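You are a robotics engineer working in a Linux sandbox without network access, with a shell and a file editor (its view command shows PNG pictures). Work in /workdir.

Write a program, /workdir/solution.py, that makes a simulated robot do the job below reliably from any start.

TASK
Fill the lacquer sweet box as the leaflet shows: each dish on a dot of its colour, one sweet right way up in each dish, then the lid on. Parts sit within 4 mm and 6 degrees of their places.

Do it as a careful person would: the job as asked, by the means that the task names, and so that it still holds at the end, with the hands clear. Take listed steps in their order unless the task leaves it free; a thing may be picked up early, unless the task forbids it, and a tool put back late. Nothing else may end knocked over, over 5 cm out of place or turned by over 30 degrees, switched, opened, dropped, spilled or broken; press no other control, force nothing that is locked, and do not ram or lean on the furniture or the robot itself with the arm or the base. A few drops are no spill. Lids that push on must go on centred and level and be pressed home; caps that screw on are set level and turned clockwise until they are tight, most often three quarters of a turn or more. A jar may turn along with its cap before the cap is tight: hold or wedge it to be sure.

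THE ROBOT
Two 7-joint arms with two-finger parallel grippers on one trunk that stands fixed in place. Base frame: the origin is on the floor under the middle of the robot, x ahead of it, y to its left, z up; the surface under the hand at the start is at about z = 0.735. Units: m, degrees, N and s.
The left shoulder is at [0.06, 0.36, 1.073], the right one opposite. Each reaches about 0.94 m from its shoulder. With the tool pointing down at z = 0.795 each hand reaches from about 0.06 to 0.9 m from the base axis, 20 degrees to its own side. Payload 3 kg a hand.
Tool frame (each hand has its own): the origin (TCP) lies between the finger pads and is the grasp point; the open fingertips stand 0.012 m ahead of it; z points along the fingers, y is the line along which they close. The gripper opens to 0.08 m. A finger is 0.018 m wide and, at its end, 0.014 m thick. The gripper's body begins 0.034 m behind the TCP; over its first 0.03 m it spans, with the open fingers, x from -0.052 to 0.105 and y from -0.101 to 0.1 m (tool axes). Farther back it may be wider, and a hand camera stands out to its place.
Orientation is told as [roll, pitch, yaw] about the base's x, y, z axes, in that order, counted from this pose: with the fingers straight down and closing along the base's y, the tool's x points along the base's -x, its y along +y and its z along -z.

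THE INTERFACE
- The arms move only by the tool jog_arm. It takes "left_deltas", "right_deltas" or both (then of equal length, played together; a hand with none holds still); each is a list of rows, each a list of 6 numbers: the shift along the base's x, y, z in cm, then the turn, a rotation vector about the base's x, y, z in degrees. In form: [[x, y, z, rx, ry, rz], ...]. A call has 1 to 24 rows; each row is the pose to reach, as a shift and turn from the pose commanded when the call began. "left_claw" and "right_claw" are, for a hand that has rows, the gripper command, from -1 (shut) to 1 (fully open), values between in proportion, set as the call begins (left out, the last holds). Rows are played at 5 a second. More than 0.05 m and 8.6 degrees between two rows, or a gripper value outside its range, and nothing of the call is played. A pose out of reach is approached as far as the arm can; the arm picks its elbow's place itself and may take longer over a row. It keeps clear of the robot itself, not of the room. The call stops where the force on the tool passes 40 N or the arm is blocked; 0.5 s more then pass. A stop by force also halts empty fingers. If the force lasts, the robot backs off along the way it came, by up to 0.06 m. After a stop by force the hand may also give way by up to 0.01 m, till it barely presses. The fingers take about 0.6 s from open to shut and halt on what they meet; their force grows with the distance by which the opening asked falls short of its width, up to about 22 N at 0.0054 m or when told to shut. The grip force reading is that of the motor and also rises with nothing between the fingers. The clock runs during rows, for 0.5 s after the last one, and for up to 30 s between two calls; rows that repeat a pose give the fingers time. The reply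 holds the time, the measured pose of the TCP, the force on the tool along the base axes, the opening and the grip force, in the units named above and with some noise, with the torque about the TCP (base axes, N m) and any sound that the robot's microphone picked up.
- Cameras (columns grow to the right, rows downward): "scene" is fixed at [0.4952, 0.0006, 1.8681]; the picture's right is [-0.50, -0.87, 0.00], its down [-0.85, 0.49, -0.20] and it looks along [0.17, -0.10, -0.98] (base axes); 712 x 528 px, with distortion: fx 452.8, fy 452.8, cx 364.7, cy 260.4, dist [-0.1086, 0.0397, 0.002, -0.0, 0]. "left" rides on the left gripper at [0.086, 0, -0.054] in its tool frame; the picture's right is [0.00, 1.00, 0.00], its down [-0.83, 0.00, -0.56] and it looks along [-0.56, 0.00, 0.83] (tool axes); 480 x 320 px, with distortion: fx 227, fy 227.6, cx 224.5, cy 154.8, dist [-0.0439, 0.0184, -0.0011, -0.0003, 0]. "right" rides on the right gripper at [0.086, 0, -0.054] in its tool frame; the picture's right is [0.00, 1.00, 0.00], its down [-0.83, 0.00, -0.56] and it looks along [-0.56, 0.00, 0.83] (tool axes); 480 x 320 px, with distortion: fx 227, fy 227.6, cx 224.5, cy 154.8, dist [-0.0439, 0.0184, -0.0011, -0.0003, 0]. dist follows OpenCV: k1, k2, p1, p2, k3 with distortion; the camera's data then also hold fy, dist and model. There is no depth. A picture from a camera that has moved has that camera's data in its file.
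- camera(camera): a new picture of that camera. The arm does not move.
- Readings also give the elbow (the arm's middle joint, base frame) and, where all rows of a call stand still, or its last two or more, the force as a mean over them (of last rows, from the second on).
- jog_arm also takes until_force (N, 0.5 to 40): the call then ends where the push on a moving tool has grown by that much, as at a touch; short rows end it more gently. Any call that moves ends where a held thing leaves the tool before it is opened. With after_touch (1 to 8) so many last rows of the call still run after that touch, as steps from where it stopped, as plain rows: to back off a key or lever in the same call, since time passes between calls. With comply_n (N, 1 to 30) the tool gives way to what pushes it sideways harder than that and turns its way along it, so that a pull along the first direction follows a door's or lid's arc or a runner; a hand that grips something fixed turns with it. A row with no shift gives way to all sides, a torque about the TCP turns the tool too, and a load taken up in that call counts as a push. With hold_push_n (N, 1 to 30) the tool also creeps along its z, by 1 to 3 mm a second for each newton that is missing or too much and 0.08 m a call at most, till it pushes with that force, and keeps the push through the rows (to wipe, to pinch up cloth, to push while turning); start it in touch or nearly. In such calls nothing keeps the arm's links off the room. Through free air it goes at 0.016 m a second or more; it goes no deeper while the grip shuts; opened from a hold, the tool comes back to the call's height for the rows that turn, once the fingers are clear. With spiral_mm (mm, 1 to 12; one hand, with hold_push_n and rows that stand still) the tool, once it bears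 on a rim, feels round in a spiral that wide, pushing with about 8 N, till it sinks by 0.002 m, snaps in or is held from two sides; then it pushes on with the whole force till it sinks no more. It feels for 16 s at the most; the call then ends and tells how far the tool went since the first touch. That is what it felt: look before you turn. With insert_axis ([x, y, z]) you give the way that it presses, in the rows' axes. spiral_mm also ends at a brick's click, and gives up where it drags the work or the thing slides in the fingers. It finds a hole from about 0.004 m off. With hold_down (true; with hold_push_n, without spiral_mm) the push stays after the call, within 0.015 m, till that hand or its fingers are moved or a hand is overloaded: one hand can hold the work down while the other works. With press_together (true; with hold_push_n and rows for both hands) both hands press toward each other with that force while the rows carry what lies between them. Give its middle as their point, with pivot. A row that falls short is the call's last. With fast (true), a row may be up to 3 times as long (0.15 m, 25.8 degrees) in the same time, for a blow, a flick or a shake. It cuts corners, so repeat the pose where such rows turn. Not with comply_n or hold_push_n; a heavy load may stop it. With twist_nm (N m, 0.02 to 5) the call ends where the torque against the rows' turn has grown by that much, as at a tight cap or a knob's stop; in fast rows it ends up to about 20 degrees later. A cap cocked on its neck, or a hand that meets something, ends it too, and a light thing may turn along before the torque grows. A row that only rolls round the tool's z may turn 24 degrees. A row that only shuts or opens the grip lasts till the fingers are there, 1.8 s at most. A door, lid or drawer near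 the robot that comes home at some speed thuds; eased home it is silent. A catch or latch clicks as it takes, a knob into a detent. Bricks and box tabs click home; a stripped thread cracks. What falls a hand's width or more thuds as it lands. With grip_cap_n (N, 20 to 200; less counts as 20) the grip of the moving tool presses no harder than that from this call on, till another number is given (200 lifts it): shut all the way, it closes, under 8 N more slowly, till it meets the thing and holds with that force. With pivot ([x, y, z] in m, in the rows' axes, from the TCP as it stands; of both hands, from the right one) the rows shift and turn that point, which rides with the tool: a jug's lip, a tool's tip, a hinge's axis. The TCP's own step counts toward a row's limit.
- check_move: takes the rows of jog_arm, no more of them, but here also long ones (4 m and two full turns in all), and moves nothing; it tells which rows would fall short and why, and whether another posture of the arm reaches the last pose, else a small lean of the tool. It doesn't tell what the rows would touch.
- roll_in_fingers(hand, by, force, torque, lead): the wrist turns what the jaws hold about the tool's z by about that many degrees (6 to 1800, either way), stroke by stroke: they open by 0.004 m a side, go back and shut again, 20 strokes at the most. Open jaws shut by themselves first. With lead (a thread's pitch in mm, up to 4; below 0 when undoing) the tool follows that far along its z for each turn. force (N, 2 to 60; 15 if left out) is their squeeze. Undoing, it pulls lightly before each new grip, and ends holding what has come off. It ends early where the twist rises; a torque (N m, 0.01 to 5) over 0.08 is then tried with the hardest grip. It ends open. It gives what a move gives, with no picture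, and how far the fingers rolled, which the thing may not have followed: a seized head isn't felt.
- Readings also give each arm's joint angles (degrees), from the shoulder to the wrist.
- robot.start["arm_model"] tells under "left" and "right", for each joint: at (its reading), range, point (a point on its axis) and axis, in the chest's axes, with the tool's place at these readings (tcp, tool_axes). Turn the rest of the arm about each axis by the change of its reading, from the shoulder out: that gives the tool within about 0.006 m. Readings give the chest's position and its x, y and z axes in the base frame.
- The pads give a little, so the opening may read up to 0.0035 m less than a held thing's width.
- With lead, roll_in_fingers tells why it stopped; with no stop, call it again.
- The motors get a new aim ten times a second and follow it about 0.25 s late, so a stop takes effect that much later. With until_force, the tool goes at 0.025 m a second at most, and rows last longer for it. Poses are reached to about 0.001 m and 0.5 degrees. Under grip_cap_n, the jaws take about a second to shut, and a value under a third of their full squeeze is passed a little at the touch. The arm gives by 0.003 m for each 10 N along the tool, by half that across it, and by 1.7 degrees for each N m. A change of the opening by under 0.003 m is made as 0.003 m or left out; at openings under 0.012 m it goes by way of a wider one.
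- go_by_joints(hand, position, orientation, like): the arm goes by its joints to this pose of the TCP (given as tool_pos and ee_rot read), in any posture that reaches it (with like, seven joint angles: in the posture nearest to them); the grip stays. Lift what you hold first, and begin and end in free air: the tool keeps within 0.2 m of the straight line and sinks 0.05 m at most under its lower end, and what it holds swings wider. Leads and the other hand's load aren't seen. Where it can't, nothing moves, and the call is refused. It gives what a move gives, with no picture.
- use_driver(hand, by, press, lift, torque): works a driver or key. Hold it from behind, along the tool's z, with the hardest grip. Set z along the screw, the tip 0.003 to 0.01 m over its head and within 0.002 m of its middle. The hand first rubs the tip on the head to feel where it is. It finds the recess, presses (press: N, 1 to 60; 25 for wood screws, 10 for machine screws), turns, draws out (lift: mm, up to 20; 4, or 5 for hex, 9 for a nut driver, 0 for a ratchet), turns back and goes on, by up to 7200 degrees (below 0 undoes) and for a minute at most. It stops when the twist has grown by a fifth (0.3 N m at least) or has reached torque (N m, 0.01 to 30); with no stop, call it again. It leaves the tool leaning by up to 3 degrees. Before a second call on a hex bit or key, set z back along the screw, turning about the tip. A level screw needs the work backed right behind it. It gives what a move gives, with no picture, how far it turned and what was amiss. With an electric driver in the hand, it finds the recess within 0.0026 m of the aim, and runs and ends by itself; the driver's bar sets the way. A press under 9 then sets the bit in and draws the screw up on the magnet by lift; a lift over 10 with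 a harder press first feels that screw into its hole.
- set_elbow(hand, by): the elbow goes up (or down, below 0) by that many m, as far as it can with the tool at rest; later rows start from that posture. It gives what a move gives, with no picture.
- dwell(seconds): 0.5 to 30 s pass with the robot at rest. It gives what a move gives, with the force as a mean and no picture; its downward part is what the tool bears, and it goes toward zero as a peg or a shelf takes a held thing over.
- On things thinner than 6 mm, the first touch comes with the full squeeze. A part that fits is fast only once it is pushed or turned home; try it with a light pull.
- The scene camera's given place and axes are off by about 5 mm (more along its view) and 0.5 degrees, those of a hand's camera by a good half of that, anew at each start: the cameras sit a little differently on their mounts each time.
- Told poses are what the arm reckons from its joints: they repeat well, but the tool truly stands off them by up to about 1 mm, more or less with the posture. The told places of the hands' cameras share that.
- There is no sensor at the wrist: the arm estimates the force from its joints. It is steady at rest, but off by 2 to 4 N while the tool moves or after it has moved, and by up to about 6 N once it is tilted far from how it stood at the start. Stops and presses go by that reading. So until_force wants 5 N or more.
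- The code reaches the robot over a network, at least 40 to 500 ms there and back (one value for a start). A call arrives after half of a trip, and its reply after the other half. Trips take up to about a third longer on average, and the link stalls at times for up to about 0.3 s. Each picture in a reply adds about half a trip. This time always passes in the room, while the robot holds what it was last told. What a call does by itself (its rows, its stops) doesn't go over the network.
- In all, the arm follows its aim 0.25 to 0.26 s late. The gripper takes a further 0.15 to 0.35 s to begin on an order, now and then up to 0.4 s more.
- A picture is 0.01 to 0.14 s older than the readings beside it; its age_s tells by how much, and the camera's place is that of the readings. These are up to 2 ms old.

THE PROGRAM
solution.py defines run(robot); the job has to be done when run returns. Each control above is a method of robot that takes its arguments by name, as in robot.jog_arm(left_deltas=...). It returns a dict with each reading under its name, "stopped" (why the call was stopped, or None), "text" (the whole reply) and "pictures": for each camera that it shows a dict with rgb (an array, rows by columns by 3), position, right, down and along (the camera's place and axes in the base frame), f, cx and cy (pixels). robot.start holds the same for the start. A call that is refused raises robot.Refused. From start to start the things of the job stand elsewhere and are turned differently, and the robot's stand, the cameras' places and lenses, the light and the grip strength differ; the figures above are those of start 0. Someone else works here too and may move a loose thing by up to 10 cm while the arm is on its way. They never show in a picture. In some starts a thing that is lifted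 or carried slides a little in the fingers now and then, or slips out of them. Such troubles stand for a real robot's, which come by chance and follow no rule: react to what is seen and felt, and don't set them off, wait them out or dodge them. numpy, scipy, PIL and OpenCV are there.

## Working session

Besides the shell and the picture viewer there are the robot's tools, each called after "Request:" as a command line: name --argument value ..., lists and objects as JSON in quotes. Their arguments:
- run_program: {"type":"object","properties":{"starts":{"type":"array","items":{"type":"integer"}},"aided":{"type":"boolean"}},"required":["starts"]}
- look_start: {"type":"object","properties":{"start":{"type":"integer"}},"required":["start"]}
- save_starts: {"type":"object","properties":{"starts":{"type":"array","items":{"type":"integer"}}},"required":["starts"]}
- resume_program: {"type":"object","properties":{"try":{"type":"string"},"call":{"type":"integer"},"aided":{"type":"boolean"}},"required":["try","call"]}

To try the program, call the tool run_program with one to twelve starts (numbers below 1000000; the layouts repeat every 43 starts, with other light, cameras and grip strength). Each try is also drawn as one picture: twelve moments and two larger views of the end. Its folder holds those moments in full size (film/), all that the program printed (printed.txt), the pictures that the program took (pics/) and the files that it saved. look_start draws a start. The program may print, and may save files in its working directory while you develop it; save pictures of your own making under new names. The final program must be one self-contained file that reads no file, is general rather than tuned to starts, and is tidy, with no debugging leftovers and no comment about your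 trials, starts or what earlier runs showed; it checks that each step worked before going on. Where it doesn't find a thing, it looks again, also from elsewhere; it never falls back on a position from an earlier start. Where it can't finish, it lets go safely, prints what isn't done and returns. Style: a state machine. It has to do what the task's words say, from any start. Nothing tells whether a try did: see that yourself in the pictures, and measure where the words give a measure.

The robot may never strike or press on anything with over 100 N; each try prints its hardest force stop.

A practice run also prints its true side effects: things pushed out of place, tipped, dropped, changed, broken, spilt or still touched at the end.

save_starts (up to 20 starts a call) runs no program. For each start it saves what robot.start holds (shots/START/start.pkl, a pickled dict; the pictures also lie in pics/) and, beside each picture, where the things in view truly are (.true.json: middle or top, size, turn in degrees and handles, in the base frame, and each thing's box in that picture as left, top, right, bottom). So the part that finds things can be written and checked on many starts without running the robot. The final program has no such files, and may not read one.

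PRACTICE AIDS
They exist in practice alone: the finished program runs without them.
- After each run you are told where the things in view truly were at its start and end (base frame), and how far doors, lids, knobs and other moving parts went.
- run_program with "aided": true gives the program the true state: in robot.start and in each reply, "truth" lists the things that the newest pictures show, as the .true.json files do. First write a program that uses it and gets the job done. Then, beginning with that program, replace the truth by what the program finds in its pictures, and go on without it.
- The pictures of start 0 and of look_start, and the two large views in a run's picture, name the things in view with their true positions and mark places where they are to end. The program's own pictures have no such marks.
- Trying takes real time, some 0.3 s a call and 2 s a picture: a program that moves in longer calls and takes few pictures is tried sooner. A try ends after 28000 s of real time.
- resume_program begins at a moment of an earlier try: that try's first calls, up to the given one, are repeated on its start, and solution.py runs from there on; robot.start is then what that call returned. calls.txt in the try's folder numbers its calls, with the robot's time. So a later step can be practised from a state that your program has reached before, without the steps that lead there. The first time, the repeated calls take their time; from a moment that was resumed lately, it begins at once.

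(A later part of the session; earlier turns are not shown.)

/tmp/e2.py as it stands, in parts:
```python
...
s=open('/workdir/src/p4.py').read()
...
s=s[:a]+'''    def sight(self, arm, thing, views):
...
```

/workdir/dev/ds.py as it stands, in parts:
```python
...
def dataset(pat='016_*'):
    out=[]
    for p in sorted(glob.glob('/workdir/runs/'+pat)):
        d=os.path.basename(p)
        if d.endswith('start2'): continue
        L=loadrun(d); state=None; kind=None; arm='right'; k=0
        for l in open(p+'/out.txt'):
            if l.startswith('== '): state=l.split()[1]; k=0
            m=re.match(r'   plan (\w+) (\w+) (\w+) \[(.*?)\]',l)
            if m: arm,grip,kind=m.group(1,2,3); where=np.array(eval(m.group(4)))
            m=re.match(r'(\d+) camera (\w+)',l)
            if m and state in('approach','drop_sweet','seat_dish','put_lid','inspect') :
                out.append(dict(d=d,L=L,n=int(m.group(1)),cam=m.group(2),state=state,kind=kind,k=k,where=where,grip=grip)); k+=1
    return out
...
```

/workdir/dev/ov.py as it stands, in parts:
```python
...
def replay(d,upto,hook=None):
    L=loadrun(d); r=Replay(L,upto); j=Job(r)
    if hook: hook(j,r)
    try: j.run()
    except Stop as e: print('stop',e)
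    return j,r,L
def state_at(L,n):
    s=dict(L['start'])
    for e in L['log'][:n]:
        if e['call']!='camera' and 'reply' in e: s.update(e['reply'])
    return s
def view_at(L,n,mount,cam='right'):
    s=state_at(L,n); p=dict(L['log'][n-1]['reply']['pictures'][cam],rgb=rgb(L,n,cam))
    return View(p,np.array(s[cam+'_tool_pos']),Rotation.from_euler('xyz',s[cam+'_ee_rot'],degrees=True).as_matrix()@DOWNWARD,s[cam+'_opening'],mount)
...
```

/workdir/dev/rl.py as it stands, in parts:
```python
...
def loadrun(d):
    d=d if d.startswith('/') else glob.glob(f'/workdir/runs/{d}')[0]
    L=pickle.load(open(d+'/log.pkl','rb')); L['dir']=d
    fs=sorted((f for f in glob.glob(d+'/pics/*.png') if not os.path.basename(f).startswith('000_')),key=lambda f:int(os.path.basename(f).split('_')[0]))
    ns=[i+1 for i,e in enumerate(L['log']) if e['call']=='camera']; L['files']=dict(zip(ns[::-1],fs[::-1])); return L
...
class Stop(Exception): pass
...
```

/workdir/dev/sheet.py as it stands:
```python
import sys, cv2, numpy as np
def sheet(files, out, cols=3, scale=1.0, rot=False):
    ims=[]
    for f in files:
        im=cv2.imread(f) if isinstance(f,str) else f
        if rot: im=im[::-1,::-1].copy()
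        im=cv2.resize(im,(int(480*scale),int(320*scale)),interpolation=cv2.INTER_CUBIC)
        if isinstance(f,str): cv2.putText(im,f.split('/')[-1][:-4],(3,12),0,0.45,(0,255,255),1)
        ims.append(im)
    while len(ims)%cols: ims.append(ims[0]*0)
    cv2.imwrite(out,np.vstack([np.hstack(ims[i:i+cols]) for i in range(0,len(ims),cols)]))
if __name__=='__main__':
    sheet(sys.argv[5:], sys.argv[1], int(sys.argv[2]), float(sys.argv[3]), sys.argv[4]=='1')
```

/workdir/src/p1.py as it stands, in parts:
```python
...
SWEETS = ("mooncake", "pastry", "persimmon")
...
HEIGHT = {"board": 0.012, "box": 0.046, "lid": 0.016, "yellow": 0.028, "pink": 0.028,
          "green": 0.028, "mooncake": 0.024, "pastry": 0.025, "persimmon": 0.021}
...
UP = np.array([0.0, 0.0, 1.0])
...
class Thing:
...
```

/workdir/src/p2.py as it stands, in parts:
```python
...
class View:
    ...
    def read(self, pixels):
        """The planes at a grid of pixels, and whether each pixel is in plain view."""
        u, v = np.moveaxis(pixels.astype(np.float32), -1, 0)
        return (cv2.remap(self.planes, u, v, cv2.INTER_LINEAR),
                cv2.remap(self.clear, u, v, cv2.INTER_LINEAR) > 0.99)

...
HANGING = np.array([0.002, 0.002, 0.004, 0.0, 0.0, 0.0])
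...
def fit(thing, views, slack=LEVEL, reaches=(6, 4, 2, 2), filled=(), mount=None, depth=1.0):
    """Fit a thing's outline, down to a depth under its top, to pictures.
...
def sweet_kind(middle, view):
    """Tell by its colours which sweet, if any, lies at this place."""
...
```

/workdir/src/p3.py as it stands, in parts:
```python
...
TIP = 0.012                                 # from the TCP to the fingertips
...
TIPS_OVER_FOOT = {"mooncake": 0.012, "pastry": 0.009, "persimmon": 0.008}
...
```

```bash
cd /workdir; cat src/p3.py
```

```text
# ---------------------------------------------------------------- the arms

DOWNWARD = np.diag([-1.0, 1.0, -1.0])       # the tool's axes at no roll, pitch or yaw
TIP = 0.012                                 # from the TCP to the fingertips
TRAVEL_Z = 0.838
WRIST_BACK, WRIST_SIDE, ARM_LENGTH = 0.207, 0.088, 0.7145
WRIST_PLAY = 158.0                          # yaw to either side of the wrist's middle


@dataclass
class Pose:
    """A pose of the tool. The yaw is not wrapped, as the wrist cannot turn round and round.

    Pitch leans the fingers away from the camera, roll leans them along the line of closing.
    """
    point: np.ndarray
    yaw: float = 0.0
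    pitch: float = 0.0
    roll: float = 0.0

    @property
    def angles(self):
        return np.array([self.yaw, self.pitch, self.roll])

    @property
    def axes(self):
        return Rotation.from_euler("ZYX", self.angles * [1, -1, 1], degrees=True).as_matrix() @ DOWNWARD

    def at(self, z):
        return replace(self, point=at_height(self.point, z))

    def shifted(self, shift):
        return replace(self, point=self.point + shift)

    def toward(self, other, share):
        return Pose(self.point + share * (other.point - self.point),
                    *(self.angles + share * (other.angles - self.angles)))


def pose_of(point, axes, near_yaw):
    yaw, pitch, roll = Rotation.from_matrix(axes @ DOWNWARD).as_euler("ZYX", degrees=True)
    return Pose(np.array(point, float), wrap(yaw, 360, near_yaw), -pitch, roll)


class Arm:
    def __init__(self, robot, name, readings):
        self.robot, self.name, self.readings = robot, name, readings
        self.side = 1 if name == "left" else -1
        start = robot.start
        self.shoulder = (np.array(start["chest position"])
                         + np.array(start["arm_model"][name]["point"][1]) @ np.array(start["chest axes"]))
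        picture, pose = start["pictures"][name], self.pose
        camera = Rotation.from_matrix(np.array([picture[k] for k in ("right", "down", "along")]).T)
        self.mount = ((np.array(picture["position"]) - pose.point) @ pose.axes,
                      pose.axes.T @ camera.as_matrix())
        self.calibrated = False

    def reading(self, name):
        return self.readings[f"{self.name}_{name}"]

    @property
    def pose(self):
        point = self.reading("tool_pos")
        axes = Rotation.from_euler("xyz", self.reading("ee_rot"), degrees=True).as_matrix() @ DOWNWARD
        return pose_of(point, axes, self.middle_yaw(point))

    def middle_yaw(self, point):
        """The tool's yaw with the last joint in the middle of its range."""
        x, y = np.asarray(point)[:2] - self.shoulder[:2]
        return np.degrees(np.arctan2(y, x)) - 45 * self.side

    def stretch(self, pose):
        """The distance from the shoulder to the wrist."""
        along = pose.axes[:, 2]
        wrist = pose.point - WRIST_BACK * along - self.shoulder
        return np.hypot(np.linalg.norm(np.cross(wrist, along)) - WRIST_SIDE, wrist @ along)

    def reaches(self, pose):
        return self.stretch(pose) < ARM_LENGTH and abs(pose.yaw - self.middle_yaw(pose.point)) < WRIST_PLAY

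    def drawn_in(self, pose, length):
        return pose.shifted(length * unit((self.shoulder - pose.point) * [1, 1, 0]))

    def within_reach(self, pose):
        """The pose, drawn toward the shoulder as far as it takes to reach it."""
        for length in np.arange(0, 0.4, 0.005):
            if self.stretch(self.drawn_in(pose, length)) < ARM_LENGTH - 0.002:
                break
        return self.drawn_in(pose, length)

    def detour(self, goal):
        """Poses to pass where the straight way leads out of reach: the hand then turns nearer the shoulder."""
        for length in np.arange(0, 0.3, 0.03):
            first, last = self.drawn_in(self.pose, length), self.drawn_in(goal, length)
            if max(self.stretch(first.toward(last, share)) for share in np.linspace(0.05, 0.95, 19)) < ARM_LENGTH:
                break
        return [first, last] if length else []

    def jog(self, rows, opening=None, **options):
        options[f"{self.name}_deltas"] = [[float(v) for v in row] for row in rows]
        if opening is not None:
            options[f"{self.name}_claw"] = float(np.clip(opening / 0.04 - 1, -1, 1))
        reply = self.robot.jog_arm(**options)
        self.readings.update(reply)
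        return reply["stopped"]

    def move(self, goal, opening=None, step=0.04, touch=None):
        """Go straight to a pose. True if it got there.

        A call also ends where the grip seems to lose its load. The move goes on from there,
        and what the hand holds is checked at its end.
        """
        options = {} if touch is None else {"until_force": touch}
        for _ in range(8):
            now = self.pose
            count = int(max(np.linalg.norm(goal.point - now.point) / step,
                            np.abs(goal.angles - now.angles).sum() / 8)) + 1
            poses = [now.toward(goal, (k + 1) / count) for k in range(min(count, 20))]
            rows = [[*(100 * (pose.point - now.point)),
                     *Rotation.from_matrix(pose.axes @ now.axes.T).as_rotvec(degrees=True)] for pose in poses]
            stopped = self.jog(rows + rows[-1:] * (count <= 20), opening, **options)
            if stopped and "left the tool" not in stopped:
                return False
            if count <= 20 and not stopped:
                return self.is_at(goal)
        return False

    def is_at(self, goal):
        now = self.pose
        return np.linalg.norm(goal.point - now.point) < 0.007 and np.abs(goal.angles - now.angles).max() < 4

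    def rise(self, z, opening=None):
        return self.pose.point[2] > z - 0.003 or self.move(self.pose.at(z), opening, step=0.02)

    def travel(self, goal, opening=None):
        """Go to a pose over the top of everything on the board."""
        if not self.rise(TRAVEL_Z):
            return False
        way = [goal.at(TRAVEL_Z), goal] if goal.point[2] < TRAVEL_Z - 0.02 else [goal]
        return all(self.move(pose, opening) for pose in self.detour(way[0]) + way)

    def lift_elbow(self):
        """Over many moves the elbow drifts sideways, toward postures that reach less far."""
        if abs(self.reading("joint angles")[2]) > 20:
            self.readings.update(self.robot.set_elbow(hand=self.name, by=0.2))

    def grip(self, opening):
        self.jog([[0.0] * 6] * 4, opening)

    def wiggle(self, radius, depth):
        """Press down by a little and go round in a widening spiral, then back to its middle."""
        share = np.sqrt(np.linspace(0, 1, 22))
        points = np.vstack([radius * share[:, None] * heading(3 * 360 * share), np.zeros((2, 3))])
        self.jog(np.hstack([100 * (points - depth * UP), np.zeros_like(points)]))

    def park(self):
        self.travel(Pose(self.shoulder + [0.34, 0.13 * self.side, -0.09]))

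    def view(self, picture):
        pose = self.pose
        return View(picture, pose.point, pose.axes, self.reading("opening"), self.mount)

    def look(self):
        return self.view(self.robot.camera(camera=self.name)["pictures"][self.name])


# ---------------------------------------------------------------- planning

@dataclass
class Grip:
    """A way to hold a thing."""
    name: str
    offset: np.ndarray      # of the TCP from the thing's top, in its frame
    yaws: tuple             # of the tool against the thing
    approach: float         # opening before and after
    closed: float           # opening asked for
    holds: tuple            # openings that show the thing is held
    leans: list


def leans(pitches, rolls):
    pairs = product({0, *pitches, *(-p for p in pitches)}, {0, *rolls, *(-r for r in rolls)})
    return sorted(pairs, key=lambda pair: lean_cost(*pair))


def lean_cost(pitch, roll):
    return abs(pitch) + 2.5 * abs(roll)


def spreading(kind):
    """Both fingers inside the dish, spread against two parallel walls.

    A fan dish is held high up, or the outer finger would meet the box's rim.
    """
    yaws, z = (tuple(SIX + 30), -0.001) if kind == "yellow" else ((90.0, 270.0), 0.003)
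    return Grip("spread", z * UP, yaws, 0.012, 0.05, (0.024, 0.042), leans((5, 10, 14), (3, 6, 8, 10)))


def pinches(kind):
    """One wall of the dish between the fingers; this allows a long lean."""
    shape = SHAPE[kind]
    corners = shape.corners(shape.wall / 2, -0.005)
    return [Grip("pinch", (corners[k] + corners[(k + 1) % len(corners)]) / 2, (angle + 90, angle + 270),
                 0.024, 0.0, (0.0008, 0.007), leans((8, 15, 20, 25, 30), (4,)))
            for k, angle in enumerate(shape.angles)]


# The shut fingers in a dish, to draw it nearer.
HOOK = Grip("hook", -0.003 * UP, tuple(np.arange(0, 360, 10.0)), 0.0, 0.0, (), leans((20, 25, 30, 35, 40), ()))
HOOK_PLAY = 0.018

RELEASE_OPENING = 0.05
SOFT_OPENING = {"mooncake": 0.039, "pastry": 0.0418, "persimmon": 0.038}
FIRMER = 0.001      # a pastry dents easily, so it is gripped this much tighter only after a miss
TIPS_OVER_FOOT = {"mooncake": 0.012, "pastry": 0.009, "persimmon": 0.008}


def around(sweet, board, approach):
    """A light grip round a sweet; one that lies aslant is taken along the line that it tilts about."""
    z, yaws = sweet.foot[2] + TIPS_OVER_FOOT[sweet.kind] + TIP, tuple(np.arange(0, 360, 15.0))
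    if is_aslant(sweet, board):
        z = max(BOARD_Z + 0.002 + TIP, sweet.middle[2] + 0.007)
        beyond = SHAPE["board"].normals @ board.to_own(sweet.middle) - SHAPE["board"].distances
        outward = board.yaw + SHAPE["board"].angles[beyond.argmax()]
        yaws = (outward, outward + 180)
    return Grip("around", at_height(sweet.middle, z) - sweet.top, yaws, approach, SOFT_OPENING[sweet.kind],
                (0.0, 0.05), leans((5, 10, 15, 20), (4, 8)))


def is_aslant(sweet, board):
    return sweet.tilt > 8 or 0.001 < board.outside(sweet.middle) < 0.017


KNOB = Grip("knob", 0.014 * UP, tuple(np.arange(0, 360, 30.0)), 0.055, 0.0, (0.02, 0.032), leans((5, 10), ()))
KNOB_RADIUS, KNOB_HEIGHT = 0.014, 0.027


def grips_for(thing, board):
    """The ways to hold a thing; only the first one goes into the box."""
    if thing.kind in SWEETS:
        return [around(thing, board, 0.062), around(thing, board, 0.051)]
    return [KNOB] if thing.kind == "lid" else [spreading(thing.kind), *pinches(thing.kind)]


BODY = np.array([*product(np.linspace(-0.052, 0.105, 17), np.linspace(-0.1, 0.1, 21), (-0.034,)),
                 *product((-0.06, 0.12), np.linspace(-0.1, 0.1, 5), (-0.07, -0.12))])
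FINGER = np.array([*product((-0.009, 0.0, 0.009), (0.0, 0.007, 0.014), (TIP, -0.004)),
                   *product((-0.01, 0.0, 0.01), (0.02, 0.028), (-0.02,))])


def finger_points(opening):
    return np.vstack([(FINGER + [0, opening / 2, 0]) * [1, side, 1] for side in (-1, 1)])


def yaw_of(thing):
    return 0.0 if thing.kind in SWEETS else thing.yaw


def grasp_pose(arm, thing, grip, yaw, pitch, roll):
    """The pose that takes this grip, with the tool at this yaw against the thing."""
    frame = np.eye(3) if thing.kind in SWEETS else thing.axes
    point = thing.top + frame @ grip.offset
    return pose_of(point, frame @ Pose(point, yaw, pitch, roll).axes, arm.middle_yaw(point))


class Room:
    """What a hand has to keep clear of."""

    def __init__(self, board, things, tried):
        self.board, self.things = board, things
        self.tried = tried      # poses of the tool at which something went wrong

    def clearance(self, pose, opening, but=()):
        """The least distance between the hand and any thing, counted up to 15 mm."""
        points = pose.point + np.vstack([BODY, finger_points(opening)]) @ pose.axes.T
        z = points[:, 2]
        gaps = [0.015, z.min() - TABLE_Z, np.maximum(self.board.outside(points), z - BOARD_Z).min()]
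        behind = self.board.to_own(points)[:, 0] - BOARD_HALF[0]
        # the leaflet leans back from behind the board
        gaps.append(np.maximum(0.023 - behind, np.minimum(z - 0.79, (z - TABLE_Z) / 2 + 0.02 - behind)).min())
        for thing in self.things:
            if any(thing is other for other in but) or apart(thing.top, pose.point) > 0.3:
                continue
            beyond = thing.outside(points)
            if thing.kind == "box":
                beyond = np.abs(beyond + 0.0025) - 0.004
            if thing.kind == "lid":
                knob = np.linalg.norm((points - thing.top)[:, :2], axis=1) - KNOB_RADIUS
                gaps.append(np.maximum(knob, z - thing.top[2] - KNOB_HEIGHT).min())
            gaps.append(np.maximum(beyond, z - thing.hull()[:, 2].max()).min())
        return min(gaps)

    def is_free(self, thing, but):
        """Whether a thing could stand there, wholly on the board and apart from the rest."""
        rim = thing.hull()
        rim = np.vstack([rim, (rim + np.roll(rim, 1, 0)) / 2, thing.top])
        return self.board.outside(rim).max() < -0.008 and all(
            other.outside(rim).min() > 0.015 and thing.outside(other.hull()).min() > 0.015
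            for other in self.things if other is not but and apart(other.top, thing.top) < 0.3)


@dataclass
class Carry:
    """One thing taken from where it is to a goal."""
    arm: Arm
    thing: Thing
    grip: Grip
    yaw: float          # of the tool against the thing, as it is taken
    place: Pose         # of the tool at the goal
    goal: Thing
    slot: int           # of the box; None for a place on the board
    cost: float

    @property
    def pick(self):
        return grasp_pose(self.arm, self.thing, self.grip, self.yaw, self.place.pitch, self.place.roll)


def pose_cost(arm, room, pose, opening, but):
    """How awkward a pose is; None if it cannot be taken."""
    if not arm.reaches(pose):
        return None
    gap = room.clearance(pose, opening, but)
    if gap < 0.0009:
        return None
    repeats = sum(apart(pose.point, old.point) < 0.015 and abs(pose.yaw - old.yaw) < 40 for old in room.tried)
    return 1500 * max(0.0, 0.008 - gap) + ((pose.yaw - arm.middle_yaw(pose.point)) / 80) ** 2 + 6 * repeats


def over_rim(pose):
    """The pose, at the height where the fingertips just clear a seated dish: they don't fit into it."""
    lowest = (finger_points(RELEASE_OPENING) @ pose.axes.T)[:, 2].min()
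    return pose.at(BOX_FLOOR_Z + HEIGHT["pink"] + 0.0015 - lowest)


def leans_on_rim(pose, goal):
    """Whether the fingers in a fan dish lean so far toward its wide side that they meet the box."""
    return goal.kind in ("pink", "green") and -pose.axes[:, 2] @ goal.axes[:, 0] > np.sin(np.radians(3.5))


def ways_to_take(arm, room, thing, grip, pitch, roll):
    """Cost and yaw of each way to take a grip at this lean."""
    picks = [(pose_cost(arm, room, grasp_pose(arm, thing, grip, yaw, pitch, roll), grip.approach, [thing]), yaw)
             for yaw in grip.yaws]
    return [pick for pick in picks if pick[0] is not None]


def plan_carry(arm, room, thing, grip, goal, slot=None):
    """The least awkward way to take a thing to a goal so that it arrives level, or None."""
    best = None
    for pitch, roll in grip.leans:
        lean = lean_cost(pitch, roll)
        if best and lean > best.cost:
            break
        picks = ways_to_take(arm, room, thing, grip, pitch, roll)
        if thing.kind in SWEETS:
            options = product(sorted(picks)[:1], np.arange(0, 360, 15.0))
        else:
            repeats = np.arange(0, 360, SYMMETRY[thing.kind])
            options = [(pick, pick[1] + repeat) for pick in picks for repeat in repeats]
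        for (pick_cost, yaw), goal_yaw in options:
            place = grasp_pose(arm, goal, grip, goal_yaw, pitch, roll)
            if thing.kind in SWEETS and slot is not None:
                place = over_rim(place)
            elif slot is not None and leans_on_rim(place, goal):
                continue
            place_cost = pose_cost(arm, room, place, min(grip.approach, RELEASE_OPENING), [thing])
            if place_cost is None:
                continue
            pick_yaw = grasp_pose(arm, thing, grip, yaw, pitch, roll).yaw
            cost = lean + pick_cost + place_cost + abs(place.yaw - pick_yaw) / 120
            if best is None or cost < best.cost:
                best = Carry(arm, thing, grip, yaw, place, goal, slot, cost)
    return best


def plan_relay(arms, room, thing, usable):
    """Move a thing to a free place on the board from where it is usable, or None."""
    board, right = room.board, arms[0]
    spots = board.to_base([(x, y, 0.0) for x in np.arange(-0.12, 0.06, 0.03) for y in np.arange(-0.39, 0.4, 0.03)])
    spots = [spot for spot in spots if right.reaches(Pose(spot + 0.03 * unit(spot - right.shoulder)))]
    spots.sort(key=lambda spot: apart(spot, thing.top))
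    ways = [(arm, grip) for arm, grip in product(arms, grips_for(thing, board))
            if any(ways_to_take(arm, room, thing, grip, *lean) for lean in grip.leans)]
    turns = (0,) if thing.kind in SWEETS else (0, 40, -40, 80, -80, 120, -120, 180)
    options = []
    for spot in spots if ways else ():
        for turn in turns:
            level = standing(thing.kind, spot, yaw_of(thing) + turn)
            if not (room.is_free(level, thing) and usable(level)):
                continue
            goal = level
            if thing.kind in SWEETS and is_aslant(thing, board):
                goal = replace(thing, top=at_height(spot, thing.top[2] + BOARD_Z - TABLE_Z))
            for arm, grip in ways:
                carry = plan_carry(arm, room, thing, grip, goal)
                if carry:
                    options.append(replace(carry, cost=carry.cost + 6 * (arm is not right)))
            if options:
                return cheapest(options)
    return None


def plan_drag(arms, room, dish):
    """Draw a dish that no grip reaches along the board toward a shoulder, or None."""
    options = []
    for arm, nearer, turn in product(arms, arms, (0, 25, -25)):
        way = about("z", turn) @ unit((nearer.shoulder - dish.top) * [1, 1, 0])
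        stations = [replace(dish, top=dish.top + length * way) for length in (0.03, 0.05, 0.07)]
        carry = all(room.is_free(new, dish) for new in stations) and plan_carry(arm, room, dish, HOOK, stations[-1])
        if carry:
            costs = [pose_cost(arm, room, carry.pick.shifted(length * way), HOOK.closed, [dish])
                     for length in np.arange(0.01, 0.1, 0.01)]
            if None not in costs:
                options.append(replace(carry, cost=carry.cost + max(costs)))
    return cheapest(options)


def cheapest(carries):
    return min(filter(None, carries), key=lambda carry: carry.cost, default=None)


def aim(pose, held, goal):
    """The tool pose that brings a held thing from where it hangs to its goal."""
    if held.kind in SWEETS:
        return pose.shifted((goal.middle - held.middle) * [1, 1, 0])
    turn = about("z", wrap(goal.yaw - held.yaw, SYMMETRY[held.kind]))
    if held.tilt > 1.5:
        turn = turn @ turned(np.cross(held.axes[:, 2], UP))
    return pose_of(goal.foot + turn @ (pose.point - held.foot), turn @ pose.axes, pose.yaw)
```

```bash
cd /workdir; cat src/p4.py
```

```text
# ---------------------------------------------------------------- the job

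# The leaflet's order: the dishes by colour, then the sweets, then the lid.
STEPS = ([(colour, [k for k, dot in enumerate(DOTS) if dot[0] == colour]) for colour in DISHES]
         + [(FILLING[colour], [k for k, dot in enumerate(DOTS) if dot[0] == colour])
            for colour in ("pink", "green", "yellow")]
         + [("lid", [0])])
LID_TOP_Z = 0.798
RIB_HEIGHT = 0.007
TOLERANCE = 0.004
TOUCH = 6.5             # newtons that end a guarded move
MOST_SETBACKS = 30


class Job:
    """The state machine. Each state is a method that returns the next state."""

    def __init__(self, robot):
        self.robot = robot
        readings = dict(robot.start)
        self.right, self.left = Arm(robot, "right", readings), Arm(robot, "left", readings)
        self.box = self.board = self.carry = None
        self.held = None        # place and axes of the held part in the tool's frame
        self.loose = []         # the parts that are still to be put in
        self.done = set()       # (kind, slot) of the parts that are in place
        self.busy = None        # the arm that is over the board
        self.surveys = 0        # since the last step that worked
        self.tried = []         # poses of the tool at which something went wrong since then
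        self.setbacks = 0

    def run(self):
        state = self.locate_box
        while state:
            try:
                state = state()
            except self.robot.Refused as refusal:
                state = self.setback(f"a move was refused: {refusal}", self.let_go)

    def setback(self, reason, state, *tried):
        self.setbacks += 1
        self.tried += tried
        print(f"setback: {reason}")
        return state if self.setbacks < MOST_SETBACKS or state == self.let_go else self.finish

    # ------------------------------------------------------------ what is known

    def goal(self, kind, slot):
        """The pose that a part is to have in the box."""
        if kind == "lid":
            return Thing(kind, at_height(self.box.top, LID_TOP_Z), self.box.axes)
        if kind in SWEETS:
            return standing(kind, self.box.to_base(DOTS[slot][1]), support=BOX_FLOOR_Z + DISH_FLOOR)
        return Thing(kind, self.box.to_base(SEATS[slot].top), self.box.axes @ SEATS[slot].axes)

    def open_steps(self):
        steps = [(kind, [k for k in slots if (kind, k) not in self.done]) for kind, slots in STEPS]
        return [(kind, slots) for kind, slots in steps if slots]

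    def filled(self):
        """The slots that hold a dish."""
        return [slot for kind, slot in self.done if kind in DISHES]

    def room(self):
        seated = [self.goal(kind, slot) for kind, slot in self.done if kind in DISHES]
        return Room(self.board, [self.box, *self.loose, *seated], self.tried)

    def use(self, arm):
        """Give one arm the room over the board."""
        other = self.left if arm is self.right else self.right
        if self.busy is not arm:
            other.park()
            self.busy = arm
        arm.lift_elbow()
        return arm

    def track_box(self, view):
        """Bring the box's pose up to date from a picture. False if it doesn't show there."""
        box = max((fit(self.box, [view], LEVEL, reaches, self.filled())
                   for reaches in ((8, 4, 2, 2), (24, 14, 8, 4, 2, 2))), key=lambda box: box.evidence)
        if box.match < 0.53 or box.evidence < 60:
            found = find_box(view, LEVEL if self.right.calibrated else LOOSE, self.filled(), self.box)
            if not found:
                return False
            box = found[0]
        self.box = box
        return True

    def overview(self, yaw=0.0):
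        """A picture of the whole box."""
        arm = self.use(self.right)
        arm.travel(arm.within_reach(Pose(at_height(self.box.top, 0.93), yaw, -15)), 0.08)
        return arm.look()

    # ------------------------------------------------------------ looking

    def locate_box(self):
        views = [] if self.box else [arm.view(self.robot.start["pictures"][arm.name]) for arm in (self.right, self.left)]
        lookouts = [(0.55, -0.2), (0.7, -0.1), (0.55, 0.1), (0.55, -0.5), (0.4, -0.2)]
        arm = self.use(self.right)
        while views or lookouts:
            if not views:
                arm.travel(Pose(at_height(lookouts.pop(0), 1.05), 0, -10), 0.08)
                views.append(arm.look())
            found = find_box(views.pop(0), LOOSE, self.filled(), self.box if self.done else None)
            if found:
                self.box = found[0]
                return self.survey if arm.calibrated else self.calibrate
        print("the box was not found")
        return self.finish

    def calibrate(self):
        """Find how the right camera sits on its mount, from pictures of the box all round."""
        arm, views = self.right, [self.overview()]
        if not self.track_box(views[0]):
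            return self.setback("the box is not where it was", self.locate_box)
        box, mount = self.box, arm.mount
        for yaw, z in ((-70, 0.87), (0, 0.88), (85, 0.85), (160, 0.88)):
            arm.travel(arm.within_reach(Pose(at_height(box.top, z), yaw)))
            views.append(arm.look())
            box, mount = fit(box, views, reaches=(16, 10, 6, 3), mount=mount)
        box, mount = fit(box, views, reaches=(3, 2, 2), mount=mount)
        if min(fit(box, [view], FIXED, (2,)).match for view in views) < 0.5:
            return self.setback("the pictures of the box don't agree", self.calibrate)
        self.box, arm.mount, arm.calibrated = box, mount, True
        return self.survey

    def survey(self):
        """Look over the board and list the parts that lie about; each repeat looks from other places."""
        arm, views = self.use(self.right), []
        shift = 0.05 * heading(120.0 * self.surveys) * (self.surveys > 0)
        self.surveys += 1
        front = [(-0.17, y, -20) for y in (0.36, 0.12, -0.15, -0.42)]
        for x, y, pitch in front + [(-0.04, -0.36, -12), (-0.04, -0.02, -12), (-0.04, 0.22, -12), (-0.04, 0.34, 6)]:
            point = at_height(self.box.top + shift + [x, y, 0], 0.97)
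            arm.travel(arm.within_reach(Pose(point, 0, pitch)), 0.08)
            views.append(arm.look())
        if not self.track_box(views[5]) and not self.track_box(self.overview()):
            return self.setback("the box is not where it was", self.locate_box)
        self.board = self.board or find_board(views, self.box.top)
        found = []
        for view in views:
            for thing in find_lid(view) + find_dishes(view) + find_sweets(view, self.board):
                steepness = unit(view.eye - thing.top)[2]
                size = 100 if thing.kind == "lid" else 1 if thing.kind in SWEETS else 5
                found.append(replace(thing, evidence=size * thing.evidence * steepness ** 2))
        self.loose = [thing for thing in confirmed(found, 0.0)
                      if self.box.outside(thing.middle) > 0.005 and self.board.outside(thing.middle) < 0.12
                      and self.board.to_own(thing.middle)[0] < BOARD_HALF[0] + 0.03]
        return self.choose

    def sight(self, arm, thing, views):
        """Find a loose part again in the newest picture, also if it was moved."""
        view = views[-1]
        if thing.kind in SWEETS:
            slack = ROUND if arm.calibrated else ROUND + [0, 0, 0.005, 0, 0, 0]
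            same = fit_sweet(thing.kind, mark_of(thing), [view], self.board, slack)
            there = same.match > 0.4 and sweet_kind(same.middle, view) == thing.kind
        else:
            slack = LEVEL if arm.calibrated else UPRIGHT
            same = fit(thing, [view], slack, (10, 6, 3, 2) if arm.calibrated else (20, 12, 6, 3, 2))
            there = same.shown > 0.25 and same.match > (0.35 if apart(same.top, thing.top) < 0.002 else 0.6)
        found = ([same] if there else find_sweets(view, self.board, slack) if thing.kind in SWEETS
                 else find_lid(view) if thing.kind == "lid" else find_dishes(view, [thing.kind], slack))
        others = [other for other in self.loose if other is not thing] + [self.box]
        found = [new for new in found if apart(new.top, thing.top) < 0.13
                 and all(other.outside(new.middle) > 0 for other in others)]
        seen = min(found, key=lambda new: apart(new.top, thing.top), default=None)
        if seen and seen.kind in SWEETS and len(views) > 1 and apart(seen.top, thing.top) < 0.012:
            return fit_sweet(seen.kind, mark_of(seen), views, self.board, slack)
        return seen

    def check_hand(self, view):
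        """The held part as a picture shows it, or None if it doesn't show in the fingers."""
        kind = self.carry.thing.kind
        guess = Thing(kind, view.tcp + view.tool @ self.held[0], view.tool @ self.held[1])
        if kind in SWEETS:
            held = fit(guess, [view], HANGING, (12, 8, 4, 2, 2))
            there = held.match > 0.42 and sweet_kind(held.middle, view) and apart(held.top, guess.top) < 0.006
            return guess if there else None
        held = fit(guess, [view], GRIPPED)
        for reaches in ((6, 4, 2, 2), (24, 16, 10, 6, 3, 2)):
            if held.match < 0.85:
                slid = fit(guess, [view], LOOSE, reaches)
                if slid.match > held.match + 0.15:
                    held = slid
                    self.held = ((held.top - view.tcp) @ view.tool, view.tool.T @ held.axes)
        return held if held.match > 0.35 else None

    def holding(self):
        """Whether the part is in the fingers. The light grip on a sweet is too faint to tell, so that is looked at."""
        arm, grip = self.carry.arm, self.carry.grip
        if self.carry.thing.kind in SWEETS:
            return self.check_hand(arm.look()) is not None
        return grip.holds[0] < arm.reading("opening") < grip.holds[1]

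    def line_up(self):
        """Look at the held part and the box in one picture, and give the pose that puts it in.

        None if the part has left its place in the fingers, or the box its place on the board.
        """
        carry, view = self.carry, self.right.look()
        held = self.check_hand(view) if carry.thing.kind in SWEETS or self.holding() else None
        if held is None or (held.kind != "lid" and not self.track_box(view.without([held]))):
            return None
        goal = self.goal(held.kind, carry.slot)
        return aim(self.right.pose, held, goal) if apart(goal.top, carry.goal.top) < 0.02 else None

    def see_placed(self, kind, slot, view):
        """Whether a picture shows a part in its place."""
        goal = self.goal(kind, slot)
        if kind == "lid":
            seen = fit(goal, [view], LOOSE, (8, 5, 3, 2))
            return (seen.match > 0.4 and seen.tilt < 2 and seen.top[2] < goal.top[2] + TOLERANCE
                    and apart(seen.top, goal.top) < TOLERANCE)
        if kind in DISHES:
            seen = fit(goal, [view], SEATED, (3, 2), depth=0.003)
            return seen.match > 0.5 and apart(seen.top, goal.top) < TOLERANCE
        seen = fit(goal, [view], ROUND, (16, 8, 5, 3, 2))
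        return seen.match > 0.4 and sweet_kind(seen.middle, view) == kind

    # ------------------------------------------------------------ deciding

    def plan_direct(self, thing, slots, room):
        if thing.kind in SWEETS and is_aslant(thing, self.board):
            return None
        grip = grips_for(thing, self.board)[0]
        return cheapest(plan_carry(self.right, room, thing, grip, self.goal(thing.kind, slot), slot) for slot in slots)

    def choose(self):
        """Plan the next step of the leaflet; bring a part nearer first where that is needed."""
        if not self.open_steps():
            return self.finish
        kind, slots = self.open_steps()[0]
        room = self.room()
        things = sorted((t for t in self.loose if t.kind == kind), key=lambda t: apart(t.top, self.box.top))
        arms = [self.right, self.left]
        self.carry = cheapest(self.plan_direct(thing, slots, room) for thing in things)
        for thing in things:
            rest = Room(self.board, [other for other in room.things if other is not thing], self.tried)
            self.carry = self.carry or plan_relay(arms, room, thing, lambda moved: self.plan_direct(moved, slots, rest))
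        for dish in things if kind in DISHES else ():
            self.carry = self.carry or plan_drag(arms, room, dish)
        if self.carry:
            return self.approach
        if self.surveys > 3:
            return self.finish
        return self.setback(f"no {kind} part {'can be taken' if things else 'is in sight'}", self.survey)

    # ------------------------------------------------------------ handling

    def approach(self):
        """Come down over the part, looking again on the way."""
        carry = self.carry
        arm, thing, planned, views = self.use(carry.arm), carry.thing, replace(carry.thing), []
        for height, go in ((0.085, arm.travel), (0.035, arm.move)):
            if not go(carry.pick.shifted(height * UP), carry.grip.approach):
                return self.setback("the hand met something on its way", self.survey)
            views.append(arm.look())
            seen = self.sight(arm, thing, views)
            if seen is None:
                return self.setback(f"the {thing.kind} part is not where it was", self.survey, carry.pick)
            changed = (seen.kind != planned.kind or apart(seen.top, planned.top) > 0.012
                       or abs(wrap(yaw_of(seen) - yaw_of(planned))) > 10
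                       or (len(views) > 1 and abs(seen.tilt - planned.tilt) > 15))
            if not arm.calibrated and not changed:
                seen.top[2] = thing.top[2]
            thing.kind, thing.top, thing.axes = seen.kind, seen.top, seen.axes
            if changed:
                return self.setback(f"the {thing.kind} part lies otherwise than thought", self.choose)
        return self.grasp

    def grasp(self):
        carry = self.carry
        arm, thing, grip, pick = carry.arm, carry.thing, carry.grip, carry.pick
        arm.move(pick.shifted(0.025 * UP), touch=TOUCH)
        arm.move(pick, step=0.004, touch=TOUCH)
        if arm.pose.point[2] > pick.point[2] + 0.003:
            arm.rise(TRAVEL_Z)
            return self.setback(f"the fingers met something at the {thing.kind} part", self.choose, pick)
        if grip is HOOK:
            return self.drag
        arm.grip(grip.closed - FIRMER * (thing.kind == "pastry" and bool(self.tried)))
        pose = arm.pose
        self.held = ((thing.top - at_height(pick.point, pose.point[2])) @ pick.axes, pick.axes.T @ thing.axes)
        self.loose.remove(thing)
        if not ((thing.kind in SWEETS or self.holding()) and arm.rise(TRAVEL_Z) and self.holding()):
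            return self.setback(f"the {thing.kind} part is not in the fingers", self.let_go, pick)
        if carry.slot is None:
            return self.set_down
        return self.drop_sweet if thing.kind in SWEETS else self.put_lid if thing.kind == "lid" else self.seat_dish

    def release(self):
        arm, grip = self.carry.arm, self.carry.grip
        arm.grip(min(grip.approach, RELEASE_OPENING))
        self.held = None
        arm.rise(TRAVEL_Z)

    def drag(self):
        """Draw the dish along the board; the next approach tells where it came to stand."""
        carry = self.carry
        way = unit(carry.place.point - carry.pick.point)
        carry.arm.move(carry.place.shifted(HOOK_PLAY * way), step=0.005, touch=TOUCH)
        carry.arm.move(carry.arm.pose.shifted(-HOOK_PLAY / 2 * way), step=0.005)
        carry.arm.rise(TRAVEL_Z)
        carry.thing.top = carry.goal.top
        return self.choose

    def set_down(self):
        """Put a part down on the board, to be taken afresh."""
        carry = self.carry
        if not (carry.arm.travel(carry.place.shifted(0.02 * UP)) and self.holding()):
            return self.setback(f"the {carry.thing.kind} part left the fingers", self.let_go)
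        carry.arm.move(carry.place.shifted(0.001 * UP), step=0.003, touch=TOUCH)
        self.release()
        self.loose.append(standing(carry.goal.kind, carry.goal.top, yaw_of(carry.goal)))
        return self.choose

    def seat_dish(self):
        """Lower the dish between the ribs by sight; where it rests on one, feel for the way in."""
        arm, seated = self.right, self.carry.place
        for attempt in range(5):
            seated = arm.travel(seated.shifted(0.053 * UP)) and self.line_up()
            if not seated:
                return self.setback("the dish and the box don't show together", self.let_go, self.carry.place)
            arm.move(seated.shifted(0.048 * UP))
            for height, step in ((0.016, 0.006), (0.009, 0.002), (0.001, 0.0013)):
                if not arm.move(seated.shifted(height * UP), step=step, touch=TOUCH):
                    break
            if abs(arm.pose.point[2] - seated.point[2] - RIB_HEIGHT) < RIB_HEIGHT / 2 and self.holding():
                arm.wiggle(0.0024, 0.0018)
                arm.move(arm.pose.at(seated.point[2] + 0.001), step=0.0013, touch=TOUCH)
            if arm.pose.point[2] - seated.point[2] < RIB_HEIGHT / 2:
                self.release()
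                return self.inspect
        return self.setback("the dish does not go down", self.let_go, seated)

    def drop_sweet(self):
        """Let the sweet down into its dish from just over the rim."""
        arm = self.right
        pose = arm.travel(self.carry.place.shifted(0.038 * UP)) and self.line_up()
        if not pose:
            return self.setback("the sweet and the box don't show together", self.let_go, self.carry.place)
        lowest = over_rim(pose)
        arm.move(pose.shifted(-0.005 * UP))
        for height, step in ((0.008, 0.006), (0.0, 0.003)):
            if not arm.move(lowest.shifted(height * UP), step=step, touch=TOUCH):
                break
        if arm.pose.point[2] > lowest.point[2] + 0.004:
            return self.setback("the sweet does not go down", self.let_go, pose)
        self.release()
        return self.inspect

    def put_lid(self):
        arm = self.right
        seated = arm.travel(self.carry.place.shifted(0.033 * UP)) and self.line_up()
        if not seated:
            return self.setback("the lid does not show in the hand", self.let_go)
        arm.move(seated.shifted(0.028 * UP))
        arm.move(seated.shifted(0.016 * UP), step=0.004, touch=TOUCH)
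        arm.move(seated.shifted(-0.003 * UP), step=0.002, touch=10)
        if arm.pose.point[2] > seated.point[2] + 0.003:
            return self.setback("the lid does not go down", self.let_go)
        self.release()
        return self.inspect

    def inspect(self):
        """Check from above that the new part is in its place, and that the others still are."""
        new = (self.carry.thing.kind, self.carry.slot)
        self.done.add(new)
        doubtful = {new} if new[0] == "lid" else set(self.done)
        for yaw in (0, 60, -60, 120):
            view = self.overview(yaw)
            if new[0] == "lid" or self.track_box(view):
                doubtful = {part for part in doubtful if not self.see_placed(*part, view)}
            if not doubtful:
                self.surveys, self.tried = 0, []
                return self.choose
        self.done -= doubtful
        return self.setback(f"not in place: {sorted(doubtful)}", self.survey)

    def let_go(self):
        """Empty the hand; a part that it still holds goes back to where it was taken."""
        if self.held is not None:
            arm, pick = self.carry.arm, self.carry.pick
            if self.holding():
                arm.travel(pick.shifted(0.02 * UP))
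                arm.move(pick.shifted(0.001 * UP), step=0.003, touch=TOUCH)
            self.release()
        return self.survey if self.setbacks < MOST_SETBACKS else self.finish

    def finish(self):
        for arm in (self.left, self.right):
            arm.park()
        for kind, slots in self.open_steps():
            print(f"not done: {len(slots)} x {kind}")
        return None


def run(robot):
    Job(robot).run()
```

```bash
cd /workdir; cat dev/shim.py; cat dev/rl.py; cat dev/ov.py; cat dev/grips2.py; cat /tmp/ed1.py; ls runs | tail -40
```

```text
# ======== dev shim
import sys as _sys, pickle as _pickle, time as _time, traceback as _tb
_KIND={'pink fan dish':'pink','green fan dish':'green','yellow six-sided dish':'yellow','mooncake':'mooncake','white pastry':'pastry','dried persimmon':'persimmon','lacquer lid':'lid','lacquer sweet box':'box','sweet box board':'board'}
_S={'truth':None,'n':0,'short':[]}
def _desc(t):
    if t is None: return 'None'
    s=f'{t.kind} {np.round(t.top,4).tolist()} yaw {t.yaw:.1f} tilt {t.tilt:.1f} m {t.match:.2f} sh {t.shown:.2f}'
    T=_S['truth']
    if T:
        T=T['things'] if isinstance(T,dict) else T
        c=[q for q in T if _KIND.get(q['name'])==t.kind and 'centre' in q]
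        if c:
            q=min(c,key=lambda q:apart(q['centre'],t.middle))
            s+=f" | true {q['centre']} yaw {q.get('yaw')} tilt {q.get('tilt')} err {np.round(1000*(t.middle-np.array(q['centre'])),1).tolist()}"
    return s
def _hook():
    def state(name):
        f=getattr(Job,name)
        def g(self,*a,**k):
            t0=_time.process_time(); print(f'== {name} (call {_S["n"]})'); r=f(self,*a,**k)
            if name=='choose' and self.carry:
                c=self.carry; print(f'   plan {c.arm.name} {c.grip.name} {_desc(c.thing)} -> slot {c.slot} {np.round(c.goal.top,3).tolist()} pick {np.round(c.pick.angles,0).tolist()} place {np.round(c.place.angles,0).tolist()} cost {c.cost:.0f} cpu {_time.process_time()-t0:.1f}')
            if name=='survey':
                for t in self.loose: print('   loose',_desc(t))
                if self.board: print('   board',_desc(self.board))
            if name in('calibrate','locate_box') and self.box: print('   box',_desc(self.box),'mount',np.round(self.right.mount[0]*1000,1).tolist())
            return r
        setattr(Job,name,g)
    for n in [n for n,f in vars(Job).items() if callable(f) and n in _STATES]: state(n)
    def report(name):
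        f=getattr(Job,name)
        def g(self,*a,**k):
            r=f(self,*a,**k)
            if name=='track_box': print('   track_box',r,_desc(self.box))
            elif isinstance(r,Thing) or r is None: print('  ',name,_desc(r))
            else: print('  ',name,r)
            return r
        setattr(Job,name,g)
    for n in _REPORTS:
        if hasattr(Job,n): report(n)
    sb=Job.setback
    def setback(self,reason,*a,**k):
        _S['short'].append(f'{_S["n"]}:{reason}'); return sb(self,reason,*a,**k)
    Job.setback=setback
_STATES='drag locate_box calibrate survey choose approach grasp set_down seat_dish drop_sweet put_lid inspect let_go finish review nudge put_back audit'.split()
_REPORTS='sight check_hand track_box'.split()
_run=run
def run(robot):
    log=[]; real=_sys.stdout; _sys.stdout=open('out.txt','w'); _hook()
    def strip(r):
        e={k:v for k,v in r.items() if k!='pictures'}
        e['pictures']={n:{k:v for k,v in p.items() if k!='rgb'} for n,p in (r.get('pictures') or {}).items()}
        return e
    _S['truth']=robot.start.get('truth')
    class P:
        Refused=robot.Refused; start=robot.start
        def __getattr__(s,name):
            def f(**kw):
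                _S['n']+=1
                try: r=getattr(robot,name)(**kw)
                except robot.Refused as e:
                    log.append(dict(call=name,kw=kw,refused=str(e))); print(f'{_S["n"]} {name} REFUSED {e}'); raise
                log.append(dict(call=name,kw=kw,reply=strip(r)))
                if name=='camera':
                    _S['truth']=r.get('truth'); print(f'{_S["n"]} camera {kw["camera"]}')
                else:
                    h='left' if 'left_deltas' in kw or kw.get('hand')=='left' else 'right'
                    print(f'{_S["n"]} t={r.get("clock")} {h[0]} {r.get(h+"_tool_pos")} {r.get(h+"_ee_rot")} F{r.get(h+"_ft_force")} o={r.get(h+"_opening")} g={r.get(h+"_finger_force")}'+(f' STOP {r["stopped"][:90]}' if r.get('stopped') else '')+(' SOUND '+str(r.get('sound')) if r.get('sound') else ''))
                    _S['clock']=r.get('clock')
                return r
            return f
    err=''
    try: _run(P())
    except Exception: err=_tb.format_exc(); print(err)
    _sys.stdout.close(); _sys.stdout=real
    _pickle.dump(dict(start=strip(robot.start),log=log),open('log.pkl','wb'))
    print(f'calls {_S["n"]} clock {_S.get("clock")} cpu {_time.process_time():.0f}', '; '.join(_S['short'])[:600], [l.strip() for l in open('out.txt') if l.startswith('not done')], err[-400:])
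import sys,os; os.environ['OMP_NUM_THREADS']='1'; os.environ['OPENBLAS_NUM_THREADS']='1'
import pickle,glob,numpy as np,cv2
np.set_printoptions(suppress=True,linewidth=200,precision=2)
def loadrun(d):
    d=d if d.startswith('/') else glob.glob(f'/workdir/runs/{d}')[0]
    L=pickle.load(open(d+'/log.pkl','rb')); L['dir']=d
    fs=sorted((f for f in glob.glob(d+'/pics/*.png') if not os.path.basename(f).startswith('000_')),key=lambda f:int(os.path.basename(f).split('_')[0]))
    ns=[i+1 for i,e in enumerate(L['log']) if e['call']=='camera']; L['files']=dict(zip(ns[::-1],fs[::-1])); return L
def rgb(L,n,cam): return cv2.imread(L['files'][n] if n else f"{L['dir']}/pics/000_{cam}.png")[...,::-1].copy()
def src(): return ''.join(open(f).read() for f in sorted(glob.glob('/workdir/src/p[1-9].py')))
class Stop(Exception): pass
class Replay:
    class Refused(Exception): pass
    def __init__(s,L,upto=10**9):
        s.L=L; s.n=0; s.upto=upto; s.start=s.fill(L['start'],0)
    def fill(s,r,n):
        r=dict(r); r['pictures']={c:dict(p,rgb=rgb(s.L,n,c)) for c,p in r['pictures'].items()}; return r
    def __getattr__(s,name):
        def f(**kw):
            if s.n>=min(s.upto,len(s.L['log'])): raise Stop()
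            e=s.L['log'][s.n]; s.n+=1
            if e['call']!=name: raise Stop(f'mismatch at {s.n}: {name} vs {e["call"]}')
            if 'refused' in e: raise s.Refused(e['refused'])
            return s.fill(e['reply'],s.n)
        return f
from rl import *
exec(src())
from sheet import sheet
def replay(d,upto,hook=None):
    L=loadrun(d); r=Replay(L,upto); j=Job(r)
    if hook: hook(j,r)
    try: j.run()
    except Stop as e: print('stop',e)
    return j,r,L
def state_at(L,n):
    s=dict(L['start'])
    for e in L['log'][:n]:
        if e['call']!='camera' and 'reply' in e: s.update(e['reply'])
    return s
def view_at(L,n,mount,cam='right'):
    s=state_at(L,n); p=dict(L['log'][n-1]['reply']['pictures'][cam],rgb=rgb(L,n,cam))
    return View(p,np.array(s[cam+'_tool_pos']),Rotation.from_euler('xyz',s[cam+'_ee_rot'],degrees=True).as_matrix()@DOWNWARD,s[cam+'_opening'],mount)
def draw(L,n,view,things,cam='right',k=2,filled=(),reach=2):
    im=cv2.resize(rgb(L,n,cam)[...,::-1],None,fx=k,fy=k,interpolation=cv2.INTER_CUBIC)
    m=cv2.resize(view.clear,None,fx=k,fy=k)<0.5; im[m]=im[m]*0.6+[40,0,0]
    for t in things:
        rows=outline(t.kind,t.to_own(view.eye),filled)
        e,nn,found,clear=view.find_edges(t.to_base(rows[:,:3]),rows[:,3:6]@t.axes.T,rows[:,6:9]@t.axes.T,rows[:,9:],reach)
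        P=view.project(t.to_base(rows[:,:3])); miss=np.abs(((P-e)*nn).sum(1))
        for p,f,c,ms in zip(P,found,clear,miss):
            col=(128,128,128) if not c else (0,0,255) if not f else (0,255,0) if ms<1 else (0,165,255)
            cv2.circle(im,tuple(((p+0.5)*k-0.5).round().astype(int).tolist()),1,col,-1)
    cv2.putText(im,str(n),(3,15),0,0.6,(0,255,255),1)
    return im
def _desc(t): return ''
from rl import *
import re
for p in sorted(sum((glob.glob('/workdir/runs/'+a) for a in sys.argv[1:]),[])):
    lines=open(p+'/out.txt').read().split('\n'); out=[]
    for i,l in enumerate(lines):
        m=re.match(r'   plan (\w+) (\w+) (\w+) ',l)
        if m: kind=m.group(3); relay='slot None' in l
        if l.startswith('== grasp') and kind in('mooncake','pastry','persimmon'):
            s=kind[:2]+('r' if relay else '')+':'
            for q in lines[i+3:i+9]:
                m=re.search(r'o=(\S+) g=(\S+)( STOP)?',q)
                if m: s+=f"{float(m.group(1))*1000:.1f}/{m.group(2)}{'!' if m.group(3) else ''} "
                elif 'check_hand' in q: s+='LOST' if 'None' in q else ''; break
            out.append(s)
    print(os.path.basename(p),' | '.join(out))
def sub(f,a,b,n=1):
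    p='/workdir/src/'+f; s=open(p).read()
    assert s.count(a)>=1,(f,a); 
    if n: assert s.count(a)==n,(f,a,s.count(a))
    open(p,'w').write(s.replace(a,b))
022_start10
022_start14
022_start2
022_start25
022_start27
022_start3
022_start33
022_start35
022_start4
022_start42
022_start5
022_start6
023_start128
023_start171
023_start214
023_start257
023_start42
023_start85
024_start3
025_start128
025_start171
025_start214
025_start257
025_start300
025_start343
025_start42
025_start85
026_start10
026_start12
026_start13
026_start14
026_start15
026_start18
026_start19
026_start27
026_start3
026_start31
026_start36
026_start40
027_start27
```

```bash
cd /workdir/dev; cat > held1.py <<'EOF'
from ov import *
import re
KIND={'mooncake':'mooncake','white pastry':'pastry','dried persimmon':'persimmon'}
out=[]
for p in sorted(sum((glob.glob('/workdir/runs/'+a) for a in sys.argv[1:]),[])):
    L=loadrun(p); lines=open(p+'/out.txt').read().split('\n')
    mount=None; kind=None; hand='right'; last=None
    # mount by replaying the calibration
    class Done(Exception): pass
    def hook(j,r):
        def survey(): raise Stop('cal')
        j.survey=survey
    try:
        j,r,_=replay(p,10**9,hook)
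    except Exception as e:
        print(p,'fail',e); continue
    if not j.right.calibrated: print(p,'not calibrated'); continue
    for i,l in enumerate(lines):
        m=re.match(r'   plan (\w+) (\w+) (\w+) ',l)
        if m: kind=m.group(3); hand=m.group(1); relay='slot None' in l
        m=re.match(r'(\d+) camera',l)
        if m: last=int(m.group(1))
        if l.startswith('== '): st=l.split()[1]
        if l.startswith('   check_hand') and kind in SWEETS:
            arm=j.right if hand=='right' else j.left
            v=view_at(L,last,arm.mount,hand); s=state_at(L,last)
            T=L['log'][last-1]['reply'].get('truth') or []
            T=T['things'] if isinstance(T,dict) else T
            c=[q for q in T if KIND.get(q['name'])==kind and 'centre' in q]
            top=v.tcp+UP*(HEIGHT[kind]-TIPS_OVER_FOOT[kind]-TIP)
            guess=Thing(kind,top)
            q=min(c,key=lambda q:np.linalg.norm(np.array(q['centre'])-guess.middle)) if c else None
            d=np.array(q['centre'])-guess.middle if q else np.ones(3)
            held=fit(guess,[v],HANGING,(12,8,4,2,2))
            out.append(dict(run=os.path.basename(p),n=last,kind=kind,hand=hand,state=st,relay=relay,ok='None' not in l,d=d,tilt=q.get('tilt') if q else None,o=s[hand+'_opening'],g=s[hand+'_finger_force'],match=held.match,shown=held.shown,off=held.top-guess.top,sk=sweet_kind(held.middle,v),mount=arm.mount))
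pickle.dump(out,open('/tmp/held1.pkl','wb')); print(len(out))
EOF
time python held1.py '022_*' '025_*' '026_*' 2>&1 | grep -v '^stop cal' | tail -20
```

```text
Traceback (most recent call last):
  File "/workdir/dev/held1.py", line 6, in <module>
    L=loadrun(p); lines=open(p+'/out.txt').read().split('\n')
  File "/workdir/dev/rl.py", line 6, in loadrun
    L=pickle.load(open(d+'/log.pkl','rb')); L['dir']=d
                  ~~~~^^^^^^^^^^^^^^^^^^^
FileNotFoundError: [Errno 2] No such file or directory: '/workdir/runs/025_start128/log.pkl'
real	0m12.346s
user	0m12.121s
sys	0m0.152s
```

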